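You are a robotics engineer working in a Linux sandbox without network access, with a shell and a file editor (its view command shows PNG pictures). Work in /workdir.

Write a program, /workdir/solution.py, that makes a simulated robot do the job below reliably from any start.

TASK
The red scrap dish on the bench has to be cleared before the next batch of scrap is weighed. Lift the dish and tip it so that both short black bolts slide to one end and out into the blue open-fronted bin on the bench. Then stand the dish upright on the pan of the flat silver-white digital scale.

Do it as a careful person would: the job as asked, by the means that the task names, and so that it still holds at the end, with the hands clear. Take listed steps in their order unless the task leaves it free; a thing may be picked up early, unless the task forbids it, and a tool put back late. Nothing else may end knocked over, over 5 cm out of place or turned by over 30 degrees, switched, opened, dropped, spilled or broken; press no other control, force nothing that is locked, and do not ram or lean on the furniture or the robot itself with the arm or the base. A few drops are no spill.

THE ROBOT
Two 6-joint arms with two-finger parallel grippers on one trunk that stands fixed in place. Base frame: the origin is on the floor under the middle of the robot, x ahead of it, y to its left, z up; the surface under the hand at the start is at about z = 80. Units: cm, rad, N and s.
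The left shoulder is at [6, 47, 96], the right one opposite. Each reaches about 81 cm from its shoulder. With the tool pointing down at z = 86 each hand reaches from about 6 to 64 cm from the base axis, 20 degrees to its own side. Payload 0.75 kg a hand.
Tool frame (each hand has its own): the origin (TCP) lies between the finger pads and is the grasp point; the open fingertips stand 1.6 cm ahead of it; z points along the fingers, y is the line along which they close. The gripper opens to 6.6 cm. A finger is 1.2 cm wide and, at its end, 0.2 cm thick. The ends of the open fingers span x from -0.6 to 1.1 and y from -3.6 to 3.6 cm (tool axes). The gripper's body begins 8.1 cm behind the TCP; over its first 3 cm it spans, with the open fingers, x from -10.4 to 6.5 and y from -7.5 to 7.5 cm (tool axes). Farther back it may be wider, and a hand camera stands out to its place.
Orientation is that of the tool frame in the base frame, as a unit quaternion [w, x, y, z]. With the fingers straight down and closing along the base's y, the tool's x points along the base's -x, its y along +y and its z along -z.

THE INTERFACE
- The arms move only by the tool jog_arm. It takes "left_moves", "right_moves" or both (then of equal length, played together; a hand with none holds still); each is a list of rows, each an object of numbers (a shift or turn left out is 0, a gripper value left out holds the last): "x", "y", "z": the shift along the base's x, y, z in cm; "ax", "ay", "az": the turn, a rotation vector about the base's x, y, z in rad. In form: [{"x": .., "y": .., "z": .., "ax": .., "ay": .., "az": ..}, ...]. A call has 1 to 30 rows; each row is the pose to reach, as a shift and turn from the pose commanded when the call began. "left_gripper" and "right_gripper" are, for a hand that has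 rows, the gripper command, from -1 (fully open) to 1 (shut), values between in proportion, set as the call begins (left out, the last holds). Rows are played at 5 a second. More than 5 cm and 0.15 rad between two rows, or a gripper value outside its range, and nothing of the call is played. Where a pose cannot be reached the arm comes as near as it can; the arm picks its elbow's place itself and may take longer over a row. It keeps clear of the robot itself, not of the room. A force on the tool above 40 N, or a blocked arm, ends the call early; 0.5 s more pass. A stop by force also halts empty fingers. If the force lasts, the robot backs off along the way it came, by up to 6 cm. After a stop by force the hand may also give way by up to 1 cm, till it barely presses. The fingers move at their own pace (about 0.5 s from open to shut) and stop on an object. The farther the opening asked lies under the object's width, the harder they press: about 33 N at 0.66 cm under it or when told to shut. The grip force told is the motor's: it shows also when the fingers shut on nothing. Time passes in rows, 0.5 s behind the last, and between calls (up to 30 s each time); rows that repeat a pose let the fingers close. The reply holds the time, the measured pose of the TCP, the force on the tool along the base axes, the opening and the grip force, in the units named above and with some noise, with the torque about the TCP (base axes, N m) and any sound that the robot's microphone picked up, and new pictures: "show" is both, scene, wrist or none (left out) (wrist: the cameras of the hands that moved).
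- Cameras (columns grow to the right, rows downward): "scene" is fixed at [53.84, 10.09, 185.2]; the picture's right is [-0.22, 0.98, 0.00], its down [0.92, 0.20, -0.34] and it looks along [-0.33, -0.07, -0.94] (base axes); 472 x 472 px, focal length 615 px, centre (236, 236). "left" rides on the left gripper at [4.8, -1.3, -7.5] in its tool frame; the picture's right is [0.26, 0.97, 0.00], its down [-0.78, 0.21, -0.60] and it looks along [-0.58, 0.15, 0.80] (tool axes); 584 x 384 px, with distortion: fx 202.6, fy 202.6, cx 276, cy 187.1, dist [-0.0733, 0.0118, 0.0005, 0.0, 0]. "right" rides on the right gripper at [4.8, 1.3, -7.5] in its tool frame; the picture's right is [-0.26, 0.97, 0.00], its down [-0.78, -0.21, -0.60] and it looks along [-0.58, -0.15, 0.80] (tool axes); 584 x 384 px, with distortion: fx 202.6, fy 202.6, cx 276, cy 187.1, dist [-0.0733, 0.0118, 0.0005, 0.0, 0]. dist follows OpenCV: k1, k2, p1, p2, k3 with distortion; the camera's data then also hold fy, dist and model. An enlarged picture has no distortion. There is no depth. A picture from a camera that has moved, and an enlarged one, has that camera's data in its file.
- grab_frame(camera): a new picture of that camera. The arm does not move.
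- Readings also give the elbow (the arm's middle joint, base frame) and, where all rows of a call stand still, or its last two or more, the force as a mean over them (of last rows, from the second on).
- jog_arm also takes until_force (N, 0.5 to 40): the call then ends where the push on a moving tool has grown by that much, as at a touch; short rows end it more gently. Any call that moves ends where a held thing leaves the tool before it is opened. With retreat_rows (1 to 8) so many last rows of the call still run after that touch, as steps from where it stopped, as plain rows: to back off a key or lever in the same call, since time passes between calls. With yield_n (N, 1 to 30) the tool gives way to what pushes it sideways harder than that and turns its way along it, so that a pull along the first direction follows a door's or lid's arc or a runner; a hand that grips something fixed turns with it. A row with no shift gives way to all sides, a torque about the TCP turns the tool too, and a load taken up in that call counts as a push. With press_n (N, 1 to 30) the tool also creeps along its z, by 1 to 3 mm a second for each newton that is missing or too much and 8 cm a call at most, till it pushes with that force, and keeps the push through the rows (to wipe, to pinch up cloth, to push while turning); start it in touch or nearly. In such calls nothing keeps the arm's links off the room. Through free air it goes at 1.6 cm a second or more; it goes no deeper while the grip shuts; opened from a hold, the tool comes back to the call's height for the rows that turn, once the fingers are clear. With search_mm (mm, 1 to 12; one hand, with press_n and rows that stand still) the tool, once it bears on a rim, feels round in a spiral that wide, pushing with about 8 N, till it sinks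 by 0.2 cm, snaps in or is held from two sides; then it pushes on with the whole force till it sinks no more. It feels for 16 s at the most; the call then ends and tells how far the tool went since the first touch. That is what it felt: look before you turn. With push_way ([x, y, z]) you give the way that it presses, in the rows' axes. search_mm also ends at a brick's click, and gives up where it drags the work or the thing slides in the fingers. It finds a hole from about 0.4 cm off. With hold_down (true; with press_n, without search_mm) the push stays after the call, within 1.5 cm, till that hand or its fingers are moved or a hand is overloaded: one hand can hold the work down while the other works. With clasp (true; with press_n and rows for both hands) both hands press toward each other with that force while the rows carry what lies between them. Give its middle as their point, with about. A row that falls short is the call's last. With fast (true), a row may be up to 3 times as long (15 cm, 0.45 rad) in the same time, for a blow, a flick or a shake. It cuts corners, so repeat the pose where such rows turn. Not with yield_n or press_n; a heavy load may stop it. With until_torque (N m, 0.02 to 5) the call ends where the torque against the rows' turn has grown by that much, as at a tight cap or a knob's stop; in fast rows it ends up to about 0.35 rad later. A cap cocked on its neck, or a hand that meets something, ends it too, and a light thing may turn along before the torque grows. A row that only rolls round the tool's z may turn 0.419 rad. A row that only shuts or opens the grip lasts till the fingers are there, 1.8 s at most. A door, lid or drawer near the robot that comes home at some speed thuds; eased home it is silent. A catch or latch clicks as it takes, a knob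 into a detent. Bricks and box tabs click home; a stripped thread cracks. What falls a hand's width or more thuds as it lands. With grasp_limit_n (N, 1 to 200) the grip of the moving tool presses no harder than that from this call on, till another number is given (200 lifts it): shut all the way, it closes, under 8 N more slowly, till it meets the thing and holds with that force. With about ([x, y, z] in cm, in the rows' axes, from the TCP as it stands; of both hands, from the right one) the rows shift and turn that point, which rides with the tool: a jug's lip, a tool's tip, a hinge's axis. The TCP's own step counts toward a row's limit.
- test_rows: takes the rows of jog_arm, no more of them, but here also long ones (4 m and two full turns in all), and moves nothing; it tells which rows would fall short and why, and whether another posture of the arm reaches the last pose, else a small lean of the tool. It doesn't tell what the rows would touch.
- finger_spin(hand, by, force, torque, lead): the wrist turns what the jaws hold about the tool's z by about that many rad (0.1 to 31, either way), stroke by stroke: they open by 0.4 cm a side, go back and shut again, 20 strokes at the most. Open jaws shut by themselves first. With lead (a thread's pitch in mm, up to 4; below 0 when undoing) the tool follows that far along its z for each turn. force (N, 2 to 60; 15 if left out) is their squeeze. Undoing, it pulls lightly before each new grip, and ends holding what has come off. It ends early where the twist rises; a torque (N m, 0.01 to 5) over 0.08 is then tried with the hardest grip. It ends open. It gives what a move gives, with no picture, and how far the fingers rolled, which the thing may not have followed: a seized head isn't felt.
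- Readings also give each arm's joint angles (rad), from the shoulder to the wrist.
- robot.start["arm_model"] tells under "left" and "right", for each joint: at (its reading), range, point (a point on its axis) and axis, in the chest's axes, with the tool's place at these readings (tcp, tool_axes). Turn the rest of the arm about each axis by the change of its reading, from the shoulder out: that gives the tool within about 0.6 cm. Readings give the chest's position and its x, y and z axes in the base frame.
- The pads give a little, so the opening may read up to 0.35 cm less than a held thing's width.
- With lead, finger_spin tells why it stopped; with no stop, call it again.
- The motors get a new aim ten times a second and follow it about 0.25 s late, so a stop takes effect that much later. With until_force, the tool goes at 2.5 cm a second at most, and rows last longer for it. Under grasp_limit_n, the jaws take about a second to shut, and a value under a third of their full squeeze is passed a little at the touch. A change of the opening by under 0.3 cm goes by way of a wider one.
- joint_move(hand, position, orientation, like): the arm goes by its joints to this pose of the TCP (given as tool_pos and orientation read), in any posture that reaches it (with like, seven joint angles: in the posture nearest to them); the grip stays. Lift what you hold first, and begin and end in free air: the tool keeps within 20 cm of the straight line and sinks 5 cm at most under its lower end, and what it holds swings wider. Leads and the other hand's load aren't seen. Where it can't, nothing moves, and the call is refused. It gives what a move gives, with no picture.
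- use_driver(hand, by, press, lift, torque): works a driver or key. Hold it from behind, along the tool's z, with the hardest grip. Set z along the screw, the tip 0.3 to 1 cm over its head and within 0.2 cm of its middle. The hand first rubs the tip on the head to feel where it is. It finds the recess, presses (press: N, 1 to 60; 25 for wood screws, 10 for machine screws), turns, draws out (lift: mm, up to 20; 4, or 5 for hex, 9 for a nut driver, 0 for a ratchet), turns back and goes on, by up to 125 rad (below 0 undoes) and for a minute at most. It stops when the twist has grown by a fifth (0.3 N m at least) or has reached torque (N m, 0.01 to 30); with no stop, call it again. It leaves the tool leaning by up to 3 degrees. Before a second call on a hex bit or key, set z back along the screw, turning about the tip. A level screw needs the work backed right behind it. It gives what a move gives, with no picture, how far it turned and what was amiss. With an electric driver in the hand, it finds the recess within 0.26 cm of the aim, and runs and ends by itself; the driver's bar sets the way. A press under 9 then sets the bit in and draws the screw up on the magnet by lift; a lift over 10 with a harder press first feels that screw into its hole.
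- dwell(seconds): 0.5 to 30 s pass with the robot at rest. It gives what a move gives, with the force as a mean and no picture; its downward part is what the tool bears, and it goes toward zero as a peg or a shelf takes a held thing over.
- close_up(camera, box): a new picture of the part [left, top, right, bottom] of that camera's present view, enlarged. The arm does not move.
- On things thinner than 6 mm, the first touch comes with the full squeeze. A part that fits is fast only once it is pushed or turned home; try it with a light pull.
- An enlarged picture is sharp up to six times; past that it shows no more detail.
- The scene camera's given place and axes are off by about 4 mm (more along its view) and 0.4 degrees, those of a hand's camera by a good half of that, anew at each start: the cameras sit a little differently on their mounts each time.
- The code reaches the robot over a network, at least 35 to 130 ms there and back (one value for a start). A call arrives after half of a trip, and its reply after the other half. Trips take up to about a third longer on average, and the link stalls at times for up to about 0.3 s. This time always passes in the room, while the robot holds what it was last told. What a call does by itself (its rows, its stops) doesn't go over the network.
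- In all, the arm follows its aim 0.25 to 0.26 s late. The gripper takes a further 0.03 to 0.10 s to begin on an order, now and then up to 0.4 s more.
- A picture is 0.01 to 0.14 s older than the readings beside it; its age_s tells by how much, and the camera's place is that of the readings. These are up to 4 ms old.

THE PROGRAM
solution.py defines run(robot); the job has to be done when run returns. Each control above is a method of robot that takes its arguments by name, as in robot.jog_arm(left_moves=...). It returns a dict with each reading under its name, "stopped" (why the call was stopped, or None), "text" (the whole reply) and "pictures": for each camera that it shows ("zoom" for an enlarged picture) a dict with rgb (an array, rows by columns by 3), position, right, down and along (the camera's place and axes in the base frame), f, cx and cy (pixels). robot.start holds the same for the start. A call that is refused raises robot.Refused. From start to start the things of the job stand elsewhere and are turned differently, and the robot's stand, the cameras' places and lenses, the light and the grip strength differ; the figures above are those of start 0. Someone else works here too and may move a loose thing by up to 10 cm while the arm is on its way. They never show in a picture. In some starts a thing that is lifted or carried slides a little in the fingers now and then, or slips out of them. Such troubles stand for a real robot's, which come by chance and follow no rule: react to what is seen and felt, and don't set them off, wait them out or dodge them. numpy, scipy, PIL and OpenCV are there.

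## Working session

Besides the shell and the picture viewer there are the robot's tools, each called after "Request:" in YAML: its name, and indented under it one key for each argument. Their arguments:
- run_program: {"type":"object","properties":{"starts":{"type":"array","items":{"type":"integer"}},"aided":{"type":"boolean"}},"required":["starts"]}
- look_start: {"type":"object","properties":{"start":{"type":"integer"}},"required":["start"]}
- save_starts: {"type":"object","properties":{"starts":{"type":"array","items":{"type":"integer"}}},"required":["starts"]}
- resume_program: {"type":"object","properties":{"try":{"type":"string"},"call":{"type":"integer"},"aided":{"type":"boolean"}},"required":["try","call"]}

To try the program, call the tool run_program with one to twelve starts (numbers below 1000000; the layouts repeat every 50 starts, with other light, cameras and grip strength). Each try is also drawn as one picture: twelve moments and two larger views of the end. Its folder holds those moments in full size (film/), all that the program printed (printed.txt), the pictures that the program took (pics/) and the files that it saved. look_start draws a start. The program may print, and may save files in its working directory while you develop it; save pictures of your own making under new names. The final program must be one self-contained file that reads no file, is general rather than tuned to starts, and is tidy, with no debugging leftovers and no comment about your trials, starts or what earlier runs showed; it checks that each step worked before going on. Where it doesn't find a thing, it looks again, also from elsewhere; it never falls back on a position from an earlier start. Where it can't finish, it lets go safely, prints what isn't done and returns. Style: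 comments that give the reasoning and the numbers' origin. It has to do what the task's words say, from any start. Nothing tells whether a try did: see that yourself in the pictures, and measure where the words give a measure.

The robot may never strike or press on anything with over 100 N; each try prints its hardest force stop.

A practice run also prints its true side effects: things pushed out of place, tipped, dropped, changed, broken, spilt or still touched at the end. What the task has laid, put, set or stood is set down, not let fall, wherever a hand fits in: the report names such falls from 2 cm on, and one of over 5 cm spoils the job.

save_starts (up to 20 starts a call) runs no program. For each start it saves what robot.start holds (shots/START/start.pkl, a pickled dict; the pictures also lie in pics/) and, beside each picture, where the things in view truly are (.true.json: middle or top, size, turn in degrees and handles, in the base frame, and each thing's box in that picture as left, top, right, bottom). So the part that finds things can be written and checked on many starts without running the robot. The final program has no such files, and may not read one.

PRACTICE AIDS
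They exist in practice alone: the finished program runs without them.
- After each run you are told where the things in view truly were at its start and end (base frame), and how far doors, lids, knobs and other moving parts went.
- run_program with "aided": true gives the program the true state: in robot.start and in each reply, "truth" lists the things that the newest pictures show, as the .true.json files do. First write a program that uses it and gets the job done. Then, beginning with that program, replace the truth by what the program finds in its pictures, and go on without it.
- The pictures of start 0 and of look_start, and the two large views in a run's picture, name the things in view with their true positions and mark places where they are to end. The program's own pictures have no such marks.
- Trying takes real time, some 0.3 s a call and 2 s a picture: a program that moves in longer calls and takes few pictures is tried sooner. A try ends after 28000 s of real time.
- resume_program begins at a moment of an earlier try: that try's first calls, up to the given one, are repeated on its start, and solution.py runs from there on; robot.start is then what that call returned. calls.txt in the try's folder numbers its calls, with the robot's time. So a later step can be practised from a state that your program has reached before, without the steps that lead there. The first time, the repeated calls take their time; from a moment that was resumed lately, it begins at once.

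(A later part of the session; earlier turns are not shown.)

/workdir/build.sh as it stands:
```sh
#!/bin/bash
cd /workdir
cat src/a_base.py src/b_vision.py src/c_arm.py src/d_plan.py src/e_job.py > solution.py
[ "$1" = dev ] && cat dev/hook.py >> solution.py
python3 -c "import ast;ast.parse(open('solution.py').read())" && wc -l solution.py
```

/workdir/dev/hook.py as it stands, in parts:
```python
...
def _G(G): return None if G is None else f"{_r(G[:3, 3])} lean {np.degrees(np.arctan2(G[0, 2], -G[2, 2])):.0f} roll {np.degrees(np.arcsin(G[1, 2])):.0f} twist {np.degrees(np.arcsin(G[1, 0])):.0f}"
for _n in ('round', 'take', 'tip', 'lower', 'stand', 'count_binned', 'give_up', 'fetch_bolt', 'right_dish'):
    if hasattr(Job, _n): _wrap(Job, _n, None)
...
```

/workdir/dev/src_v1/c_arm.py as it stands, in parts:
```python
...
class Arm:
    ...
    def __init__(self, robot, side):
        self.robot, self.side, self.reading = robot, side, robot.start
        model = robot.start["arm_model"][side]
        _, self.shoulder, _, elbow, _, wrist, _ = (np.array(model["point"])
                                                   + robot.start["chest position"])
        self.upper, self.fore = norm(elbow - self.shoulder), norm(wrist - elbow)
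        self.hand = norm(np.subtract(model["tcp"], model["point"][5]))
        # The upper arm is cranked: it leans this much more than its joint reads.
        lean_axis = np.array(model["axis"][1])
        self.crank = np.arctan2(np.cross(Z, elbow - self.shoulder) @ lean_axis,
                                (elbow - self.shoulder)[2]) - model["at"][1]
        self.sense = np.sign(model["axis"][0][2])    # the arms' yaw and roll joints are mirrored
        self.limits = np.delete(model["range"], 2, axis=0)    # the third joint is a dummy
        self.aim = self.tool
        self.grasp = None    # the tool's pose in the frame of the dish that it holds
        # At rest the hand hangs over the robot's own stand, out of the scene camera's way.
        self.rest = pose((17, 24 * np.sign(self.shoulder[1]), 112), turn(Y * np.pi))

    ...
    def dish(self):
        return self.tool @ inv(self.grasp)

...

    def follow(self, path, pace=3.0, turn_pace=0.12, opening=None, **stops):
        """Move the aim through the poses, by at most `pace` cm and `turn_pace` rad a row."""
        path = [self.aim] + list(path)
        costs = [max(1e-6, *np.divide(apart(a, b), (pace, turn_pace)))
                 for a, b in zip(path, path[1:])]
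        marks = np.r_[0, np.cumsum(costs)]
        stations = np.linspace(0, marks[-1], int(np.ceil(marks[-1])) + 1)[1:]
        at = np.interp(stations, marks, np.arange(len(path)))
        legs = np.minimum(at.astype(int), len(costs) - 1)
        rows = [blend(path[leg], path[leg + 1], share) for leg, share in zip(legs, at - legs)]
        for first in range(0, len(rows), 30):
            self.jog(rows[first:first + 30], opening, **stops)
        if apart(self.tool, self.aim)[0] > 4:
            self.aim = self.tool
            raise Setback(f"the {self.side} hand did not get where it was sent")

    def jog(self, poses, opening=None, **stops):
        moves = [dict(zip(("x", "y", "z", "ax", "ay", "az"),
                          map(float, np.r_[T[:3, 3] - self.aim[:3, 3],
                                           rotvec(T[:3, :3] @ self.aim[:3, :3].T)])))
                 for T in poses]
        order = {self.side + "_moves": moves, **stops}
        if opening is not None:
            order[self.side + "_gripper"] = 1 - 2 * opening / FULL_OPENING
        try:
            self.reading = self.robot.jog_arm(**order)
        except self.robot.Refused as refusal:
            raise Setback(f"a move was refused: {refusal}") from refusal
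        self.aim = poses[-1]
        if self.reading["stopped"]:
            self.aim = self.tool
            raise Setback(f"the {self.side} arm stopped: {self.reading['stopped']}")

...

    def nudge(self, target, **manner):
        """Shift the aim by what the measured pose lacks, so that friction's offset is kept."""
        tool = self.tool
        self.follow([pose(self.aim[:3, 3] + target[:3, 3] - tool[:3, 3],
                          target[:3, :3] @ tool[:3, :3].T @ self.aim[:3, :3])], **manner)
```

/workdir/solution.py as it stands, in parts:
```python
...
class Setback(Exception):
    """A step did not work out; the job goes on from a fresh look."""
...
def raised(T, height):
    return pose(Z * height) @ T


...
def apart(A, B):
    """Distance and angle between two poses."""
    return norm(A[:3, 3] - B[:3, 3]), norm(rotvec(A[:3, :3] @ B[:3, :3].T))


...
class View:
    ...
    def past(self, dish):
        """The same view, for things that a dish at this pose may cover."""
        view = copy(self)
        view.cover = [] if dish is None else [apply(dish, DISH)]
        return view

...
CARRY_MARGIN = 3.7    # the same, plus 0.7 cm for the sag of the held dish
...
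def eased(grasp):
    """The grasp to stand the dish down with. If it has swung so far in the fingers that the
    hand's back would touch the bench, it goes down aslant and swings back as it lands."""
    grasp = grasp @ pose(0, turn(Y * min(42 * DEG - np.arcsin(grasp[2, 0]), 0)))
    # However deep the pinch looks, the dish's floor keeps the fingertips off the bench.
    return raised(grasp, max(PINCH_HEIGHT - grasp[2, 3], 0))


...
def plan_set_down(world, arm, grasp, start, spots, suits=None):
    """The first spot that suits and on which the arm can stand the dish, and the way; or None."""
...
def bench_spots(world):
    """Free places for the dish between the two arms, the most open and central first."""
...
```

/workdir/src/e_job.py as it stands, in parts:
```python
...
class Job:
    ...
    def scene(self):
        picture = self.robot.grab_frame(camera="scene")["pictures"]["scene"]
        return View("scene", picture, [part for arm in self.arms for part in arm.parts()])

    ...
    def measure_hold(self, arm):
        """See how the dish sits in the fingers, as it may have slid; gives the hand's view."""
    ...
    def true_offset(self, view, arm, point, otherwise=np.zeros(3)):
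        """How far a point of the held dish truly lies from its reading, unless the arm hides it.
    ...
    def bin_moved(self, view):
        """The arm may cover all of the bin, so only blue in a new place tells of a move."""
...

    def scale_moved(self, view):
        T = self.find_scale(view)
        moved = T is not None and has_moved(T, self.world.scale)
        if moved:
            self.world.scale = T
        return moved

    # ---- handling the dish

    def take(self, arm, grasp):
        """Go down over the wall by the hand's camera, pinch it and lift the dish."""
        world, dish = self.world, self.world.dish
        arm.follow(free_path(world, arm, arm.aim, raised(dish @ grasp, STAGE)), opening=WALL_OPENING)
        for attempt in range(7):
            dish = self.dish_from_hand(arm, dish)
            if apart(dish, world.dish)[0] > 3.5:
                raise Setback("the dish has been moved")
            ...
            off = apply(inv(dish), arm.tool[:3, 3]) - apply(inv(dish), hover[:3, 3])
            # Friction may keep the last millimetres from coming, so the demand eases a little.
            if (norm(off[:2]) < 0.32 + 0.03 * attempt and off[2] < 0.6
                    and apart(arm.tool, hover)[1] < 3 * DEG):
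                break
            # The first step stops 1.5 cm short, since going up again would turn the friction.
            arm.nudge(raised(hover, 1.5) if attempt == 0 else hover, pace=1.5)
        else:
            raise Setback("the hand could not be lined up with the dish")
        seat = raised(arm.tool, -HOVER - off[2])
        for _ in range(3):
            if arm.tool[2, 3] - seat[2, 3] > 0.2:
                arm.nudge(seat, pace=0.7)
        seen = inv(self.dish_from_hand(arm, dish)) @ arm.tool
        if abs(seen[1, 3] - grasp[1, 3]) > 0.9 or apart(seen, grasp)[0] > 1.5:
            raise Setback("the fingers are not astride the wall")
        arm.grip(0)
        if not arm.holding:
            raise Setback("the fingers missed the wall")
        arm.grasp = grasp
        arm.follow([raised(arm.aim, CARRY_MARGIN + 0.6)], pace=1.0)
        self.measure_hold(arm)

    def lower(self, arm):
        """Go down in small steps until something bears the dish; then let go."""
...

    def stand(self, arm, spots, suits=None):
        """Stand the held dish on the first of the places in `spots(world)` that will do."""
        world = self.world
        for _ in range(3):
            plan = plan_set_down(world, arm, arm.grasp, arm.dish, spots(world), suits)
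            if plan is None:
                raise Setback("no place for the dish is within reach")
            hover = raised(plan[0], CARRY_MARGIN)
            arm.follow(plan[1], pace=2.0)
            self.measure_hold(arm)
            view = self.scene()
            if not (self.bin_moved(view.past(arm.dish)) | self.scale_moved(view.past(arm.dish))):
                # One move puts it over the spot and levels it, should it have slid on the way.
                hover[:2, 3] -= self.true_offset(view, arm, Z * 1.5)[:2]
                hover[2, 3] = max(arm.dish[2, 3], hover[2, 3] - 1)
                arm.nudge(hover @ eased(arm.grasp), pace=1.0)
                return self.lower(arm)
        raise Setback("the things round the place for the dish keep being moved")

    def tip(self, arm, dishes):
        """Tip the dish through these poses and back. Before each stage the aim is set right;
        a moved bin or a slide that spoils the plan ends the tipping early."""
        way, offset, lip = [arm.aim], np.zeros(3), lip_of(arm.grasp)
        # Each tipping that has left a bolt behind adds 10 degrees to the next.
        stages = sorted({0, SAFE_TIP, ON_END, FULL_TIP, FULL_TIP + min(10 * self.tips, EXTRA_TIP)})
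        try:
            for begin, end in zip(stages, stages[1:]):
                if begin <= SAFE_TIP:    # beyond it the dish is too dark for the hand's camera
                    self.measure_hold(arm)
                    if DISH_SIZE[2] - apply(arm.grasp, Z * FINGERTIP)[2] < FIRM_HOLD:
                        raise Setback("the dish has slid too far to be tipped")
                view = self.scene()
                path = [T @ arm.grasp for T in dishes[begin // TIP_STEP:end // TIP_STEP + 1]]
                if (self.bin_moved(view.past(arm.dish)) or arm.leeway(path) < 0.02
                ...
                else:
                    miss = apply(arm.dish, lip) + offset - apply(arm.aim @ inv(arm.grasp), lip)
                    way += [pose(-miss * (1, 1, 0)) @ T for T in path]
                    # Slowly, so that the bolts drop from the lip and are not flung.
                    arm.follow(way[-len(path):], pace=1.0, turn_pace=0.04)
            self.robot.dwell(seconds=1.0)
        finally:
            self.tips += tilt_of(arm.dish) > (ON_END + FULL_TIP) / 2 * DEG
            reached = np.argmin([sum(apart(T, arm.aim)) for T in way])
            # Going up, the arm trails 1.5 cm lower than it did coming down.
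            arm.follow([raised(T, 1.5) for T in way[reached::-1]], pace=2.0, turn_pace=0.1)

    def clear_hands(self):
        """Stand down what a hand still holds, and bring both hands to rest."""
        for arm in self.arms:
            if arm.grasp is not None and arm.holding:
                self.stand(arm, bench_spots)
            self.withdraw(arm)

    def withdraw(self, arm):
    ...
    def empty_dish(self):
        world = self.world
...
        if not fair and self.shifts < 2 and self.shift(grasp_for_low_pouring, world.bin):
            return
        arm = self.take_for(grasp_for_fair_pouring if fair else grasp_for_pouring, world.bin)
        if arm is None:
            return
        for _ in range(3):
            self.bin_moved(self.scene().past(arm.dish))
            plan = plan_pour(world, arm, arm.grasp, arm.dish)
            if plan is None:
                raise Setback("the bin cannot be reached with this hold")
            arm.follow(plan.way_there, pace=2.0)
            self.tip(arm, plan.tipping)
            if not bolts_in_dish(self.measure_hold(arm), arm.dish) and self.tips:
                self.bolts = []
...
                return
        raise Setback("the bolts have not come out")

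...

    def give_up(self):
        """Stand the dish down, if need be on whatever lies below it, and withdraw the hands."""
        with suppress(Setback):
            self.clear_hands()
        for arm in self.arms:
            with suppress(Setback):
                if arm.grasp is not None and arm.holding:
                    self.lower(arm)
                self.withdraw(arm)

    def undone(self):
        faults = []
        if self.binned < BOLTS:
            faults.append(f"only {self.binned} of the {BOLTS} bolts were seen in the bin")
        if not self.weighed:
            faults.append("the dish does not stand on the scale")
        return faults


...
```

```bash
cd /workdir && python3 - <<'EOF'
p='src/c_arm.py'; s=open(p).read()
s=s.replace('''        self.grasp = None    # the tool's pose in the frame of the dish that it holds
''','''        self.grasp = None    # the tool's pose in the frame of the dish that it holds
        self.trail = []      # the way that it has carried the dish
''')
s=s.replace('''    def jog(self, poses''','''    def carry(self, path):
        self.trail += path
        self.follow(path, pace=2.0)

    def retrace(self, way):
        """Go back along a way from the pose reached, higher by what the arm trails going up."""
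        reached = np.argmin([sum(apart(T, self.aim)) for T in way])
        self.follow([raised(T, 1.5) for T in way[reached::-1]], pace=2.0, turn_pace=0.1)

    def jog(self, poses''')
s=s.replace("opening=None, **stops):\n        \"\"\"Move the aim","opening=None):\n        \"\"\"Move the aim").replace("self.jog(rows[first:first + 30], opening, **stops)","self.jog(rows[first:first + 30], opening)")
s=s.replace("def jog(self, poses, opening=None, **stops):","def jog(self, poses, opening=None):").replace('{self.side + "_moves": moves, **stops}','{self.side + "_moves": moves}')
s=s.replace("def nudge(self, target, **manner):","def nudge(self, target, pace):").replace("@ self.aim[:3, :3])], **manner)","@ self.aim[:3, :3])], pace)")
open(p,'w').write(s)

p='src/e_job.py'; s=open(p).read()
s=s.replace('''    # ---- handling the dish
''','''    def steady_scene(self, dish):
        """A scene view if it shows the bin and the scale where they were, else None."""
        view = self.scene()
        moved = [self.bin_moved(view.past(dish)), self.scale_moved(view.past(dish))]
        return None if any(moved) else view

    # ---- handling the dish
''')
s=s.replace('''            raise Setback("the hand could not be lined up with the dish")
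''','''            raise Setback("the hand could not be lined up with the dish")
        if not self.steady_scene(dish):
            raise Setback("the bin or the scale has been moved")
''')
s=s.replace('''        arm.grasp = grasp
        arm.follow([raised(arm.aim, CARRY_MARGIN + 0.6)], pace=1.0)
''','''        arm.grasp, arm.trail = grasp, [raised(arm.aim, CARRY_MARGIN + 0.6)]
        arm.follow(arm.trail, pace=1.0)
''')
old=s[s.index("    def stand(self"):s.index("    def tip(self")]
new='''    def stand(self, arm, spots, suits=None):
        """Stand the held dish on the first of the places in `spots(world)` that will do."""
        world = self.world
        for _ in range(3):
            plan = plan_set_down(world, arm, arm.grasp, arm.dish, spots(world), suits)
            if plan is None:
                raise Setback("no place for the dish is within reach")
            hover = raised(plan[0], CARRY_MARGIN)
            arm.carry(plan[1])
            self.measure_hold(arm)
            view = self.steady_scene(arm.dish)
            if view:
                # One move puts it over the spot and levels it, should it have slid on the way.
                hover[:2, 3] -= self.true_offset(view, arm, Z * 1.5)[:2]
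                hover[2, 3] = max(arm.dish[2, 3], hover[2, 3] - 1)
                arm.nudge(hover @ eased(arm.grasp), pace=1.0)
                if self.steady_scene(arm.dish):
                    self.lower(arm)
                    return
        raise Setback("the things round the place for the dish keep being moved")

    def put_away(self, arm):
        """Stand the held dish on the bench; if no plan is found, where it was taken from."""
        if plan_set_down(self.world, arm, arm.grasp, arm.dish, bench_spots(self.world)):
            self.stand(arm, bench_spots)
        else:
            self.put_back(arm)

    def put_back(self, arm):
        arm.retrace(arm.trail)
        self.lower(arm)

'''
s=s.replace(old,new)
old=s[s.index("            reached = np.argmin([sum(apart(T, arm.aim))"):s.index("    def clear_hands")]
s=s.replace(old,"            arm.retrace(way)\n\n")
s=s.replace('''            if arm.grasp is not None and arm.holding:
                self.stand(arm, bench_spots)
''','''            if arm.grasp is not None and arm.holding:
                self.put_away(arm)
''')
s=s.replace("arm.follow(plan.way_there, pace=2.0)","arm.carry(plan.way_there)")
old=s[s.index("    def give_up(self)"):s.index("    def undone")]
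new='''    def give_up(self):
        """Stand the dish down in the best way that works, and withdraw the hands."""
        for arm in self.arms:
            for let_go in (self.put_away, self.put_back, self.lower):
                if arm.grasp is not None and arm.holding:
                    with suppress(Setback):
                        let_go(arm)
            with suppress(Setback):
                self.withdraw(arm)

'''
s=s.replace(old,new)
open(p,'w').write(s)
EOF
sed -i "s/'count_binned', 'give_up'/'count_binned', 'put_back', 'give_up'/" dev/hook.py; ./build.sh dev; python3 -m pyflakes solution.py 2>/dev/null | head; grep -n "" runs/017_start112/calls.txt | sed -n 30,38p | cut -c1-120
```

```text
1450 solution.py
30:30 39.9 s jog_arm
31:31 40.0 s grab_frame
32:32 41.7 s dwell
33:33 47.2 s jog_arm
34:34 47.3 s grab_frame
35:35 56.6 s jog_arm
36:36 57.5 s jog_arm
37:37 58.3 s jog_arm
38:38 59.2 s jog_arm
```

```bash
cd /workdir && ls && cat build.sh && wc -l src/*.py solution.py && cat src/a_base.py src/c_arm.py
```

```text
build.sh
dev
pics
runs
shots
solution.py
src
start0
#!/bin/bash
cd /workdir
cat src/a_base.py src/b_vision.py src/c_arm.py src/d_plan.py src/e_job.py > solution.py
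[ "$1" = dev ] && cat dev/hook.py >> solution.py
python3 -c "import ast;ast.parse(open('solution.py').read())" && wc -l solution.py
   153 src/a_base.py
   338 src/b_vision.py
   162 src/c_arm.py
   288 src/d_plan.py
   414 src/e_job.py
  1450 solution.py
  2805 total
"""Tip the two bolts from the red dish into the blue bin, then stand the dish on the scale.

The dish (8 cm across) is wider than the gripper opens, so it is pinched by a long wall.
One arm cannot span both the bin and the scale, so the dish changes hands on the bench.
Each round begins with a fresh look and does the next thing that is still undone; a thing
that was moved or a dish that slipped is thus met by the same code as the plain case.

Lengths are in cm, angles in rad, poses are 4 x 4 matrices in the base frame.
"""
from contextlib import suppress
from copy import copy
from dataclasses import dataclass
from functools import partial
from itertools import product

import cv2
import numpy as np
from numpy.linalg import inv, norm
from scipy.optimize import least_squares
from scipy.spatial.transform import Rotation

X, Y, Z = np.eye(3)
DEG = np.pi / 180


class Setback(Exception):
    """A step did not work out; the job goes on from a fresh look."""


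# ---------------------------------------------------------------- geometry

def turn(vector):
    return cv2.Rodrigues(np.asarray(vector, float))[0]


def spin(axis, angles):
    """Rotation matrices about one axis for an array of angles."""
    return Rotation.from_rotvec(np.outer(angles, axis)).as_matrix()


def rotvec(matrix):
    return Rotation.from_matrix(matrix).as_rotvec()


def pose(position, axes=np.eye(3)):
    T = np.eye(4)
    T[:3, :3], T[:3, 3] = axes, position
    return T


def level(x, y, z, yaw):
    return pose((x, y, z), turn(Z * yaw))


def raised(T, height):
    return pose(Z * height) @ T


def apply(T, points):
    return np.asarray(points) @ T[:3, :3].T + T[:3, 3]


def yaw_of(T):
    return np.arctan2(T[1, 0], T[0, 0])


def tilt_of(T):
    return np.arccos(np.clip(T[2, 2], -1, 1))


def wrap(angle):
    return (angle + np.pi) % (2 * np.pi) - np.pi


def apart(A, B):
    """Distance and angle between two poses."""
    return norm(A[:3, 3] - B[:3, 3]), norm(rotvec(A[:3, :3] @ B[:3, :3].T))


def blend(A, B, share):
    axes = turn(share * rotvec(B[:3, :3] @ A[:3, :3].T)) @ A[:3, :3]
    return pose(A[:3, 3] + share * (B[:3, 3] - A[:3, 3]), axes)


def corners(xs, ys, zs):
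    return np.array(list(product(xs, ys, zs)), float)


def ring(half_x, half_y, radius, z):
    """Points round a level rectangle with rounded corners."""
    angle = (np.linspace(0, 1, 5) + np.arange(4)[:, None]).ravel() * np.pi / 2
    x = np.repeat([1, -1, -1, 1], 5) * (half_x - radius) + radius * np.cos(angle)
    y = np.repeat([1, 1, -1, -1], 5) * (half_y - radius) + radius * np.sin(angle)
    return np.c_[x, y, np.full(20, z)]


def outside(shape, points):
    """How far 2-D points lie outside the convex hull of a 2-D shape (below 0 inside)."""
    hull = shape[cv2.convexHull(shape.astype(np.float32), returnPoints=False)[:, 0]]
    edge = np.roll(hull, -1, 0) - hull
    normal = np.c_[edge[:, 1], -edge[:, 0]] / (norm(edge, axis=1, keepdims=True) + 1e-12)
    return (points @ normal.T - (hull * normal).sum(1)).max(-1)


def corner_gap(a, b):
    """Distance from a square corner, given the distances from its two faces (below 0 inside)."""
    return np.hypot(np.maximum(a, 0), np.maximum(b, 0)) + np.minimum(np.maximum(a, b), 0)


def ground_gap(points, T, size):
    """Level distance of points from the ground plan of a box that stands at T."""
    over = np.abs(apply(inv(T), points)) - np.array(size) / 2
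    return corner_gap(over[..., 0], over[..., 1])


# ---------------------------------------------------------------- the things
# Sizes are the things' own, details are measured in enlarged pictures. Each thing's frame
# lies in the middle of its underside.

BENCH = 80.0
DISH_SIZE = (10.0, 8.0, 3.0)
DISH_WALL = 0.3
DISH = np.vstack([ring(5 - inset, 4 - inset, 1.1 - inset, z)    # rim and foot are rounded
                  for inset, z in ((0.12, 3.0), (0, 2.9), (0, 0.5), (0.15, 0.15), (0.5, 0))])
BIN_SIZE = (12.1, 16.5, 7.5)             # over the rails along its sides
BIN = np.vstack([corners((-5.5, 5.5), (-5.9, 8.25), (0.0,)),       # floor
                 corners((-5.5, 5.5), (-8.25,), (3.4,)),           # low, sloping front at -y
                 corners((-6.05, 6.05), (-4.7, 8.25), (7.4,))])    # rails
BIN_MOUTH = np.vstack([corners((-5.2, 5.2), (-7.9,), (3.4,)),
                       corners((-5.2, 5.2), (-4.7, 7.9), (7.4,))])
SCALE_SIZE = (17.0, 22.0, 1.8)
SCALE_CORNER = 2.2
BUTTON = np.array([5.5, -8.6, 1.8])      # the dark tare button, which must not be pressed
PAN = np.array([0.0, 1.8, 1.8])          # middle of the weighing area, clear of the display
BOLTS = 2
FINGERTIP = 1.6                          # ahead of the TCP


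def hand_parts(opening):
    """Corners of the hand's convex parts in tool axes, fingers first (from side views of it)."""
    parts = []
    for side in (-1, 1):
        def section(xs, ys, z):
            return corners(xs, side * (opening / 2 + np.array(ys)), (z,))
        waist = section((-2.3, 2.1), (0.5, 2.6), -3.6)
        parts.append(np.vstack([section((-0.6, 0.6), (0, 0.2), FINGERTIP), waist]))
        parts.append(np.vstack([waist, section((-2.7, 3.0), (0.7, 3.0), -5.0),
                                section((-2.7, 3.0), (0.8, 3.0), -6.0),
                                section((-2.3, 2.3), (0.8, 3.0), -8.1)]))
    return parts + [corners((-2.3, 3.2), (-7.6, 7.6), (-8.1, -11.0)),     # finger rail
                    corners((3.0, 6.6), (-2.5, 2.5), (-7.5, -10.2)),      # camera
                    corners((-3.0, -10.6), (-2.6, 2.6), (-10.2, -14.5)),  # bracket
                    corners((-3.5, 3.5), (-3.5, 3.5), (-11.0, -22.0))]    # wrist


# ---------------------------------------------------------------- moving

FULL_OPENING = 6.6
WALL_OPENING = 2.4    # 1 cm of play on each side of the wall, and room beside the bolts


class Arm:
    """One arm: its kinematics, its readings and its moves.

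    The joints have friction, so the tool rests up to 0.5 cm above its aim after going down
    and 1.7 cm below it after going up. Rows count from the aim, which is therefore tracked.
    """

    def __init__(self, robot, side):
        self.robot, self.side, self.reading = robot, side, robot.start
        model = robot.start["arm_model"][side]
        _, self.shoulder, _, elbow, _, wrist, _ = (np.array(model["point"])
                                                   + robot.start["chest position"])
        self.upper, self.fore = norm(elbow - self.shoulder), norm(wrist - elbow)
        self.hand = norm(np.subtract(model["tcp"], model["point"][5]))
        # The upper arm is cranked: it leans this much more than its joint reads.
        lean_axis = np.array(model["axis"][1])
        self.crank = np.arctan2(np.cross(Z, elbow - self.shoulder) @ lean_axis,
                                (elbow - self.shoulder)[2]) - model["at"][1]
        self.sense = np.sign(model["axis"][0][2])    # the arms' yaw and roll joints are mirrored
        self.limits = np.delete(model["range"], 2, axis=0)    # the third joint is a dummy
        self.aim = self.tool
        self.grasp = None    # the tool's pose in the frame of the dish that it holds
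        self.trail = []      # the way that it has carried the dish
        # At rest the hand hangs over the robot's own stand, out of the scene camera's way.
        self.rest = pose((17, 24 * np.sign(self.shoulder[1]), 112), turn(Y * np.pi))

    @property
    def tool(self):
        quaternion = np.roll(self.reading[self.side + "_orientation"], -1)
        return pose(self.reading[self.side + "_tool_pos"],
                    Rotation.from_quat(quaternion).as_matrix())

    @property
    def opening(self):
        return self.reading[self.side + "_gripper_width"]

    @property
    def upthrust(self):
        """Upward force on the tool; the joints' friction alone makes -10 to 10 N of it."""
        return self.reading[self.side + "_contact_force"][2]

    @property
    def dish(self):
        return self.tool @ inv(self.grasp)

    @property
    def holding(self):
        """Shut on the dish's wall the jaws read about 0.2 cm, on nothing 0.01."""
        return 0.07 < self.opening < 1.9 and self.reading[self.side + "_gripper_force"] > 5

    def forward(self, joints):
        """Tool poses for rows of joint angles."""
        yaw, lift, bend, roll, pitch, twist = np.asarray(joints).T
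        base = spin(Z, self.sense * yaw)
        forearm = base @ spin(Y, lift + bend)
        axes = forearm @ spin(Z, self.sense * roll) @ spin(Y, pitch) @ spin(Z, self.sense * twist)
        places = (self.shoulder + self.upper * (base @ spin(Y, lift + self.crank))[:, :, 2]
                  + self.fore * forearm[:, :, 2] + self.hand * axes[:, :, 2])
        return [pose(*entry) for entry in zip(places, axes)]

    def inverse(self, poses):
        """Joint angles (elbow up, wrist bent down) and the reach to spare, for tool poses."""
        poses = np.asarray(poses)
        wrist = poses[:, :3, 3] - self.hand * poses[:, :3, 2] - self.shoulder
        span = norm(wrist, axis=1)

        def angle_at(near, far):
            return np.arccos(np.clip((near ** 2 + span ** 2 - far ** 2) / (2 * near * span), -1, 1))

        yaw = np.arctan2(wrist[:, 1], wrist[:, 0])
        slant = np.arccos(wrist[:, 2] / span)
        lift = slant - angle_at(self.upper, self.fore) - self.crank
        forearm = slant + angle_at(self.fore, self.upper)
        M = (spin(Z, yaw) @ spin(Y, forearm)).transpose(0, 2, 1) @ poses[:, :3, :3]
        joints = np.c_[self.sense * yaw, lift, forearm - lift,
                       self.sense * np.arctan2(M[:, 1, 2], M[:, 0, 2]),
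                       np.arccos(np.clip(M[:, 2, 2], -1, 1)),
                       self.sense * np.arctan2(M[:, 2, 1], -M[:, 2, 0])]
        return joints, self.upper + self.fore - span

    def leeway(self, path):
        """How far (rad) a path stays from joint limits, full stretch and a straight wrist."""
        joints, spare = self.inverse(path)
        if len(path) > 1 and np.abs(np.diff(joints, axis=0)).max() > 0.7:
            return -1.0    # a joint would have to jump
        return min((joints - self.limits[:, 0]).min(), (self.limits[:, 1] - joints).min(),
                   joints[:, 4].min() - 0.2, spare.min() / 15)

    def swing(self, start, end):
        """A path on which all joints turn evenly; good for an empty hand in free air."""
        a, b = self.inverse([start, end])[0]
        count = 2 + int(np.abs(b - a).max() / 0.08)
        return self.forward(np.linspace(a, b, count)[1:-1].reshape(-1, 6)) + [end] \
            if count > 2 else [end]

    def parts(self):
        """The arm's convex parts in the base frame, fingers first."""
        tool = self.tool
        wrist, elbow = apply(tool, -Z * self.hand), np.array(self.reading[self.side + "_elbow"])
        cube = corners((-4, 4), (-4, 4), (-4, 4))
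        return ([apply(tool, part) for part in hand_parts(self.opening)]
                + [np.vstack([cube + elbow, cube + other]) for other in (wrist, self.shoulder)])

    def follow(self, path, pace=3.0, turn_pace=0.12, opening=None):
        """Move the aim through the poses, by at most `pace` cm and `turn_pace` rad a row."""
        path = [self.aim] + list(path)
        costs = [max(1e-6, *np.divide(apart(a, b), (pace, turn_pace)))
                 for a, b in zip(path, path[1:])]
        marks = np.r_[0, np.cumsum(costs)]
        stations = np.linspace(0, marks[-1], int(np.ceil(marks[-1])) + 1)[1:]
        at = np.interp(stations, marks, np.arange(len(path)))
        legs = np.minimum(at.astype(int), len(costs) - 1)
        rows = [blend(path[leg], path[leg + 1], share) for leg, share in zip(legs, at - legs)]
        for first in range(0, len(rows), 30):
            self.jog(rows[first:first + 30], opening)
        if apart(self.tool, self.aim)[0] > 4:
            self.aim = self.tool
            raise Setback(f"the {self.side} hand did not get where it was sent")

    def carry(self, path):
        self.trail += path
        self.follow(path, pace=2.0)

    def retrace(self, way):
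        """Go back along a way from the pose reached, higher by what the arm trails going up."""
        reached = np.argmin([sum(apart(T, self.aim)) for T in way])
        self.follow([raised(T, 1.5) for T in way[reached::-1]], pace=2.0, turn_pace=0.1)

    def jog(self, poses, opening=None):
        moves = [dict(zip(("x", "y", "z", "ax", "ay", "az"),
                          map(float, np.r_[T[:3, 3] - self.aim[:3, 3],
                                           rotvec(T[:3, :3] @ self.aim[:3, :3].T)])))
                 for T in poses]
        order = {self.side + "_moves": moves}
        if opening is not None:
            order[self.side + "_gripper"] = 1 - 2 * opening / FULL_OPENING
        try:
            self.reading = self.robot.jog_arm(**order)
        except self.robot.Refused as refusal:
            raise Setback(f"a move was refused: {refusal}") from refusal
        self.aim = poses[-1]
        if self.reading["stopped"]:
            self.aim = self.tool
            raise Setback(f"the {self.side} arm stopped: {self.reading['stopped']}")

    def grip(self, opening):
        """Set the jaws; five rows cover their 0.5 s of travel and a late start."""
        self.jog([self.aim] * 5, opening)

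    def nudge(self, target, pace):
        """Shift the aim by what the measured pose lacks, so that friction's offset is kept."""
        tool = self.tool
        self.follow([pose(self.aim[:3, 3] + target[:3, 3] - tool[:3, 3],
                          target[:3, :3] @ tool[:3, :3].T @ self.aim[:3, :3])], pace)
```

```bash
cd /workdir && cat src/e_job.py
```

```text
# ---------------------------------------------------------------- the job

GOOD_FIT = 0.6       # share of an outline that must fit; the right thing gives 0.75 to 1
GOOD_SCALE = 0.7
FIRM_HOLD = 0.9      # the fingertips' least depth below the rim; a fresh pinch has 1.8 cm
ROUNDS = 15          # the plain case takes three


def has_moved(T, before):
    """More than the fits differ from picture to picture, with part of the thing covered."""
    distance, angle = apart(T, before)
    return distance > 1.5 or angle > 10 * DEG


def levelled(T, z=BENCH):
    return level(*T[:2, 3], z, yaw_of(T))


class Job:
    def __init__(self, robot):
        self.robot = robot
        self.arms = [Arm(robot, side) for side in ("left", "right")]
        self.world = World()
        self.bolts = []    # places of the bolts that lie in the dish
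        self.binned = 0    # how many bolts have been seen in the bin
        self.shifts = 0    # how often the dish has been moved to get a better hold
        self.tips = 0      # how often the dish has been tipped all the way
        self.weighed = False

    # ---- looking

    def scene(self):
        picture = self.robot.grab_frame(camera="scene")["pictures"]["scene"]
        return View("scene", picture, [part for arm in self.arms for part in arm.parts()])

    def hand_view(self, arm):
        picture = self.robot.grab_frame(camera=arm.side)["pictures"][arm.side]
        return HandView(arm.side, picture, arm.parts()[:4])

    def close_up(self, view, T, radius):
        point = T[:3, 3]
        reach = min(radius * view.K[0, 0] / view.distance(point), view.size.min() / 2 - 1)
        middle = np.clip(view.pixels(point), reach, view.size - 1 - reach)
        reply = self.robot.close_up(camera=view.camera,
                                    box=[int(v) for v in np.r_[middle - reach, middle + reach]])
        return type(view)(view.camera, reply["pictures"]["zoom"], view.robot_parts)

    def nearest_arms(self, place):
        return sorted(self.arms, key=lambda arm: norm(arm.shoulder[:2] - place[:2]))

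    def views(self, places):
        """The scene camera's view and then, as long as more are wanted, the hands' views down
        on these places."""
        yield self.scene()
        for place in places:
            self.clear_hands()
            arm = self.nearest_arms(place)[0]
            arm.follow(free_path(self.world, arm, arm.aim, lookout(self.world, arm, place)),
                       opening=FULL_OPENING)
            yield self.hand_view(arm)

    def find_scale(self, view):
        finder = ScaleFinder(view)
        T, score = (None, 0.0) if self.world.scale is None else finder.refine(self.world.scale)
        if score < GOOD_SCALE:
            T, score = finder.search()
        return T if score >= GOOD_SCALE else None

    def survey(self):
        """Find the dish with the bolts in it, the bin and the scale."""
        world, dish, bin_pose, scale = self.world, None, None, None
        for view in self.views([(34, y) for y in (5, 25, -5, -25)]):
            if dish is None:
                T, share = find_standing(view, RED_DISH)
                if share >= GOOD_FIT:
                    dish, dish_view = T, view
                    self.bolts = bolts_in_dish(self.close_up(view, T, 9), T)
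            if bin_pose is None:
                T, share = find_standing(view, BLUE_BIN)
                if share >= GOOD_FIT:
                    world.bin = bin_pose = levelled(T)
            if scale is None:
                scale = self.find_scale(view.past(dish))
            missing = [name for name, T in (("dish", dish), ("bin", bin_pose), ("scale", scale))
                       if T is None]
            if not missing:
                break
        else:
            raise Setback(f"the {' and the '.join(missing)} could not be found")
        world.scale, world.dish = scale, levelled(dish)
        if world.back == np.inf:
            world.back = apply(scale, ring(8.5, 11, SCALE_CORNER, 0))[:, 0].max()
        if ground_gap(dish[:3, 3], scale, SCALE_SIZE) < 0:
            top = raised(dish, SCALE_SIZE[2])
            world.dish = levelled(track(dish_view, RED_DISH, top, dish_view.standing)[0],
                                  BENCH + SCALE_SIZE[2])
        # Within 2.5 cm of the pan's middle, all of the dish is on the pan however it is turned.
        self.weighed = norm(apply(inv(scale), world.dish[:3, 3]) - PAN) < 2.5
        self.clear_hands()

    def count_binned(self):
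        """The bin's near wall may hide a bolt from the scene camera; then a hand looks in."""
        places = []    # in the bin's frame
        for view in self.views([self.world.bin[:3, 3]]):
            T, share = track(view, BLUE_BIN, self.world.bin, view.standing)
            if share >= GOOD_FIT:
                seen = [apply(inv(T), place) for place in bolts_in_bin(self.close_up(view, T, 12), T)]
                places = seen + [old for old in places if all(norm(old - new) > 3 for new in seen)]
            if len(places) >= BOLTS:
                break
        self.binned = len(places)
        self.clear_hands()

    def dish_from_hand(self, arm, guess):
        """The dish as the hand's camera sees it. The error of the hand's read pose is in this
        result too, so the two cancel when the hand is sent by it."""
        dish, share = track(self.hand_view(arm), RED_DISH, guess, HAND_EYE)
        if share < GOOD_FIT:
            raise Setback("the dish is not where it was")
        return dish

    def measure_hold(self, arm):
        """See how the dish sits in the fingers, as it may have slid; gives the hand's view."""
        view = self.hand_view(arm)
        for swivel in (0, 0.5, -0.5, 1.0, -1.0) if arm.holding else ():
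            guess = arm.tool @ pose(0, turn(Y * swivel)) @ inv(arm.grasp)
            dish, share = track(view, RED_DISH, guess, PINCHED)
            if share >= GOOD_FIT:
                arm.grasp = inv(dish) @ arm.tool
                return view
        raise Setback("the dish is not in the fingers")

    def true_offset(self, view, arm, point, otherwise=np.zeros(3)):
        """How far a point of the held dish truly lies from its reading, unless the arm hides it.

        The bin and the scale were found by the scene camera too, so its own error cancels.
        """
        seen, share = track(self.close_up(view, arm.dish, 11), RED_DISH, arm.dish, IN_AIR)
        offset = apply(seen, point) - apply(arm.dish, point)
        return offset if share >= GOOD_FIT and norm(offset) < 4 else otherwise

    def bin_moved(self, view):
        """The arm may cover all of the bin, so only blue in a new place tells of a move."""
        T, share = track(view, BLUE_BIN, self.world.bin, view.standing)
        if share < GOOD_FIT:
            T, share = find_standing(view, BLUE_BIN)
        moved = share >= GOOD_FIT and has_moved(T, self.world.bin)
        if moved:
            self.world.bin = levelled(T)
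        return moved

    def scale_moved(self, view):
        T = self.find_scale(view)
        moved = T is not None and has_moved(T, self.world.scale)
        if moved:
            self.world.scale = T
        return moved

    def steady_scene(self, dish):
        """A scene view if it shows the bin and the scale where they were, else None."""
        view = self.scene()
        moved = [self.bin_moved(view.past(dish)), self.scale_moved(view.past(dish))]
        return None if any(moved) else view

    # ---- handling the dish

    def take(self, arm, grasp):
        """Go down over the wall by the hand's camera, pinch it and lift the dish."""
        world, dish = self.world, self.world.dish
        arm.follow(free_path(world, arm, arm.aim, raised(dish @ grasp, STAGE)), opening=WALL_OPENING)
        for attempt in range(7):
            dish = self.dish_from_hand(arm, dish)
            if apart(dish, world.dish)[0] > 3.5:
                raise Setback("the dish has been moved")
            hover = dish @ raised(grasp, HOVER)
            off = apply(inv(dish), arm.tool[:3, 3]) - apply(inv(dish), hover[:3, 3])
            # Friction may keep the last millimetres from coming, so the demand eases a little.
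            if (norm(off[:2]) < 0.32 + 0.03 * attempt and off[2] < 0.6
                    and apart(arm.tool, hover)[1] < 3 * DEG):
                break
            # The first step stops 1.5 cm short, since going up again would turn the friction.
            arm.nudge(raised(hover, 1.5) if attempt == 0 else hover, pace=1.5)
        else:
            raise Setback("the hand could not be lined up with the dish")
        if not self.steady_scene(dish):
            raise Setback("the bin or the scale has been moved")
        seat = raised(arm.tool, -HOVER - off[2])
        for _ in range(3):
            if arm.tool[2, 3] - seat[2, 3] > 0.2:
                arm.nudge(seat, pace=0.7)
        seen = inv(self.dish_from_hand(arm, dish)) @ arm.tool
        if abs(seen[1, 3] - grasp[1, 3]) > 0.9 or apart(seen, grasp)[0] > 1.5:
            raise Setback("the fingers are not astride the wall")
        arm.grip(0)
        if not arm.holding:
            raise Setback("the fingers missed the wall")
        arm.grasp, arm.trail = grasp, [raised(arm.aim, CARRY_MARGIN + 0.6)]
        arm.follow(arm.trail, pace=1.0)
        self.measure_hold(arm)

    def lower(self, arm):
        """Go down in small steps until something bears the dish; then let go."""
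        lowest, free = BENCH + arm.grasp[2, 3] - 3.0, None
        while arm.upthrust < (15 if free is None else free) + 5:
            height = arm.tool[2, 3]
            if height < lowest:
                raise Setback("nothing was felt under the dish")
            arm.jog([raised(arm.aim, -0.4)])
            # Friction reads like a touch until the arm slides; from then on it is steady.
            if free is None and height - arm.tool[2, 3] > 0.25:
                free = arm.upthrust
        arm.jog([raised(arm.aim, 0.6)])    # takes the push off, so that the fingers do not sink
        arm.grip(WALL_OPENING)
        arm.grasp = None

    def stand(self, arm, spots, suits=None):
        """Stand the held dish on the first of the places in `spots(world)` that will do."""
        world = self.world
        for _ in range(3):
            plan = plan_set_down(world, arm, arm.grasp, arm.dish, spots(world), suits)
            if plan is None:
                raise Setback("no place for the dish is within reach")
            hover = raised(plan[0], CARRY_MARGIN)
            arm.carry(plan[1])
            self.measure_hold(arm)
            view = self.steady_scene(arm.dish)
            if view:
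                # One move puts it over the spot and levels it, should it have slid on the way.
                hover[:2, 3] -= self.true_offset(view, arm, Z * 1.5)[:2]
                hover[2, 3] = max(arm.dish[2, 3], hover[2, 3] - 1)
                arm.nudge(hover @ eased(arm.grasp), pace=1.0)
                if self.steady_scene(arm.dish):
                    self.lower(arm)
                    return
        raise Setback("the things round the place for the dish keep being moved")

    def put_away(self, arm):
        """Stand the held dish on the bench; if no plan is found, where it was taken from."""
        if plan_set_down(self.world, arm, arm.grasp, arm.dish, bench_spots(self.world)):
            self.stand(arm, bench_spots)
        else:
            self.put_back(arm)

    def put_back(self, arm):
        arm.retrace(arm.trail)
        self.lower(arm)

    def tip(self, arm, dishes):
        """Tip the dish through these poses and back. Before each stage the aim is set right;
        a moved bin or a slide that spoils the plan ends the tipping early."""
        way, offset, lip = [arm.aim], np.zeros(3), lip_of(arm.grasp)
        # Each tipping that has left a bolt behind adds 10 degrees to the next.
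        stages = sorted({0, SAFE_TIP, ON_END, FULL_TIP, FULL_TIP + min(10 * self.tips, EXTRA_TIP)})
        try:
            for begin, end in zip(stages, stages[1:]):
                if begin <= SAFE_TIP:    # beyond it the dish is too dark for the hand's camera
                    self.measure_hold(arm)
                    if DISH_SIZE[2] - apply(arm.grasp, Z * FINGERTIP)[2] < FIRM_HOLD:
                        raise Setback("the dish has slid too far to be tipped")
                view = self.scene()
                path = [T @ arm.grasp for T in dishes[begin // TIP_STEP:end // TIP_STEP + 1]]
                if (self.bin_moved(view.past(arm.dish)) or arm.leeway(path) < 0.02
                        or self.world.hand_gap(path) < MARGIN - 0.3):
                    return
                offset = self.true_offset(view, arm, lip, offset)
                if begin == 0:
                    way += path
                    arm.follow(path, pace=2.0, turn_pace=0.08)
                else:
                    miss = apply(arm.dish, lip) + offset - apply(arm.aim @ inv(arm.grasp), lip)
                    way += [pose(-miss * (1, 1, 0)) @ T for T in path]
                    # Slowly, so that the bolts drop from the lip and are not flung.
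                    arm.follow(way[-len(path):], pace=1.0, turn_pace=0.04)
            self.robot.dwell(seconds=1.0)
        finally:
            self.tips += tilt_of(arm.dish) > (ON_END + FULL_TIP) / 2 * DEG
            arm.retrace(way)

    def clear_hands(self):
        """Stand down what a hand still holds, and bring both hands to rest."""
        for arm in self.arms:
            if arm.grasp is not None and arm.holding:
                self.put_away(arm)
            self.withdraw(arm)

    def withdraw(self, arm):
        arm.grasp = None
        if apart(arm.aim, arm.rest)[0] > 1:
            if arm.opening < WALL_OPENING - 0.3:
                arm.grip(WALL_OPENING)
            if arm.tool[2, 3] < BENCH + STAGE + 2:
                arm.follow([raised(arm.aim, STAGE)], pace=1.5)
            arm.follow(free_path(self.world, arm, arm.aim, arm.rest))

    # ---- the steps

    def choose(self, grasp_for, goal, dish, holds=can_hold):
        """An arm that can take the dish from this pose to the goal, with its pinch; or None."""
        bolts = apply(dish @ inv(self.world.dish), np.reshape(self.bolts, (-1, 3)))
        for arm in self.nearest_arms(goal[:3, 3]):
            grasp = grasp_for(self.world, arm, dish, bolts, holds)
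            if grasp is not None:
                return arm, grasp
        return None

    def suiting(self, grasp_for, goal):
        """A test of whether a dish stood at some spot could be taken on to the goal."""
        known = {}

        def suits(spot):
            key = spot.tobytes()
            if key not in known:
                known[key] = self.choose(grasp_for, goal, spot, can_surely_hold) is not None
            return known[key]

        return suits

    def shift(self, grasp_for, goal):
        """Move the dish to a place that suits the next step; gives False if there is none."""
        world, suits = self.world, self.suiting(grasp_for, goal)
        for arm in self.nearest_arms(world.dish[:3, 3]):
            for _, grasp in grasps(world, arm, world.dish, self.bolts)[:2]:
                if plan_set_down(world, arm, grasp, world.dish, bench_spots(world), suits):
                    self.take(arm, grasp)
                    self.shifts += 1
                    self.stand(arm, bench_spots, suits)
                    return True
        return False

    def take_for(self, grasp_for, goal):
        """Take the dish for a step and give the arm; or give None if it had to be moved first."""
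        choice = self.choose(grasp_for, goal, self.world.dish)
        if choice:
            self.take(*choice)
            return choice[0]
        if not self.shift(grasp_for, goal):
            raise Setback("neither arm can go on with the dish from where it stands")
        return None

    def empty_dish(self):
        world = self.world
        fair = self.choose(grasp_for_fair_pouring, world.bin, world.dish)
        if not fair and self.shifts < 2 and self.shift(grasp_for_low_pouring, world.bin):
            return
        arm = self.take_for(grasp_for_fair_pouring if fair else grasp_for_pouring, world.bin)
        if arm is None:
            return
        for _ in range(3):
            self.bin_moved(self.scene().past(arm.dish))
            plan = plan_pour(world, arm, arm.grasp, arm.dish)
            if plan is None:
                raise Setback("the bin cannot be reached with this hold")
            arm.carry(plan.way_there)
            self.tip(arm, plan.tipping)
            if not bolts_in_dish(self.measure_hold(arm), arm.dish) and self.tips:
                self.bolts = []
                self.stand(arm, bench_spots, self.suiting(grasp_for_weighing, world.scale))
                return
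        raise Setback("the bolts have not come out")

    def weigh_dish(self):
        arm = self.take_for(grasp_for_weighing, self.world.scale)
        if arm is not None:
            self.stand(arm, lambda world: pan_spots(world, arm, arm.grasp, arm.dish))

    def round(self):
        """Look, and do the next thing that is undone; gives True if nothing more can be done."""
        self.clear_hands()
        self.survey()
        if self.bolts:
            self.empty_dish()
            return False
        if self.binned < BOLTS:
            self.count_binned()
        if self.weighed:
            return True
        self.weigh_dish()
        return False

    def give_up(self):
        """Stand the dish down in the best way that works, and withdraw the hands."""
        for arm in self.arms:
            for let_go in (self.put_away, self.put_back, self.lower):
                if arm.grasp is not None and arm.holding:
                    with suppress(Setback):
                        let_go(arm)
            with suppress(Setback):
                self.withdraw(arm)

    def undone(self):
        faults = []
        if self.binned < BOLTS:
            faults.append(f"only {self.binned} of the {BOLTS} bolts were seen in the bin")
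        if not self.weighed:
            faults.append("the dish does not stand on the scale")
        return faults


def run(robot):
    job = Job(robot)
    for _ in range(ROUNDS):
        try:
            if job.round():
                break
        except Setback as setback:
            print(f"Setback: {setback}.")
    else:
        job.give_up()
    if job.undone():
        print(f"Not done: {'; '.join(job.undone())}.")
    else:
        print("Done: both bolts are in the bin and the dish stands on the scale.")
```

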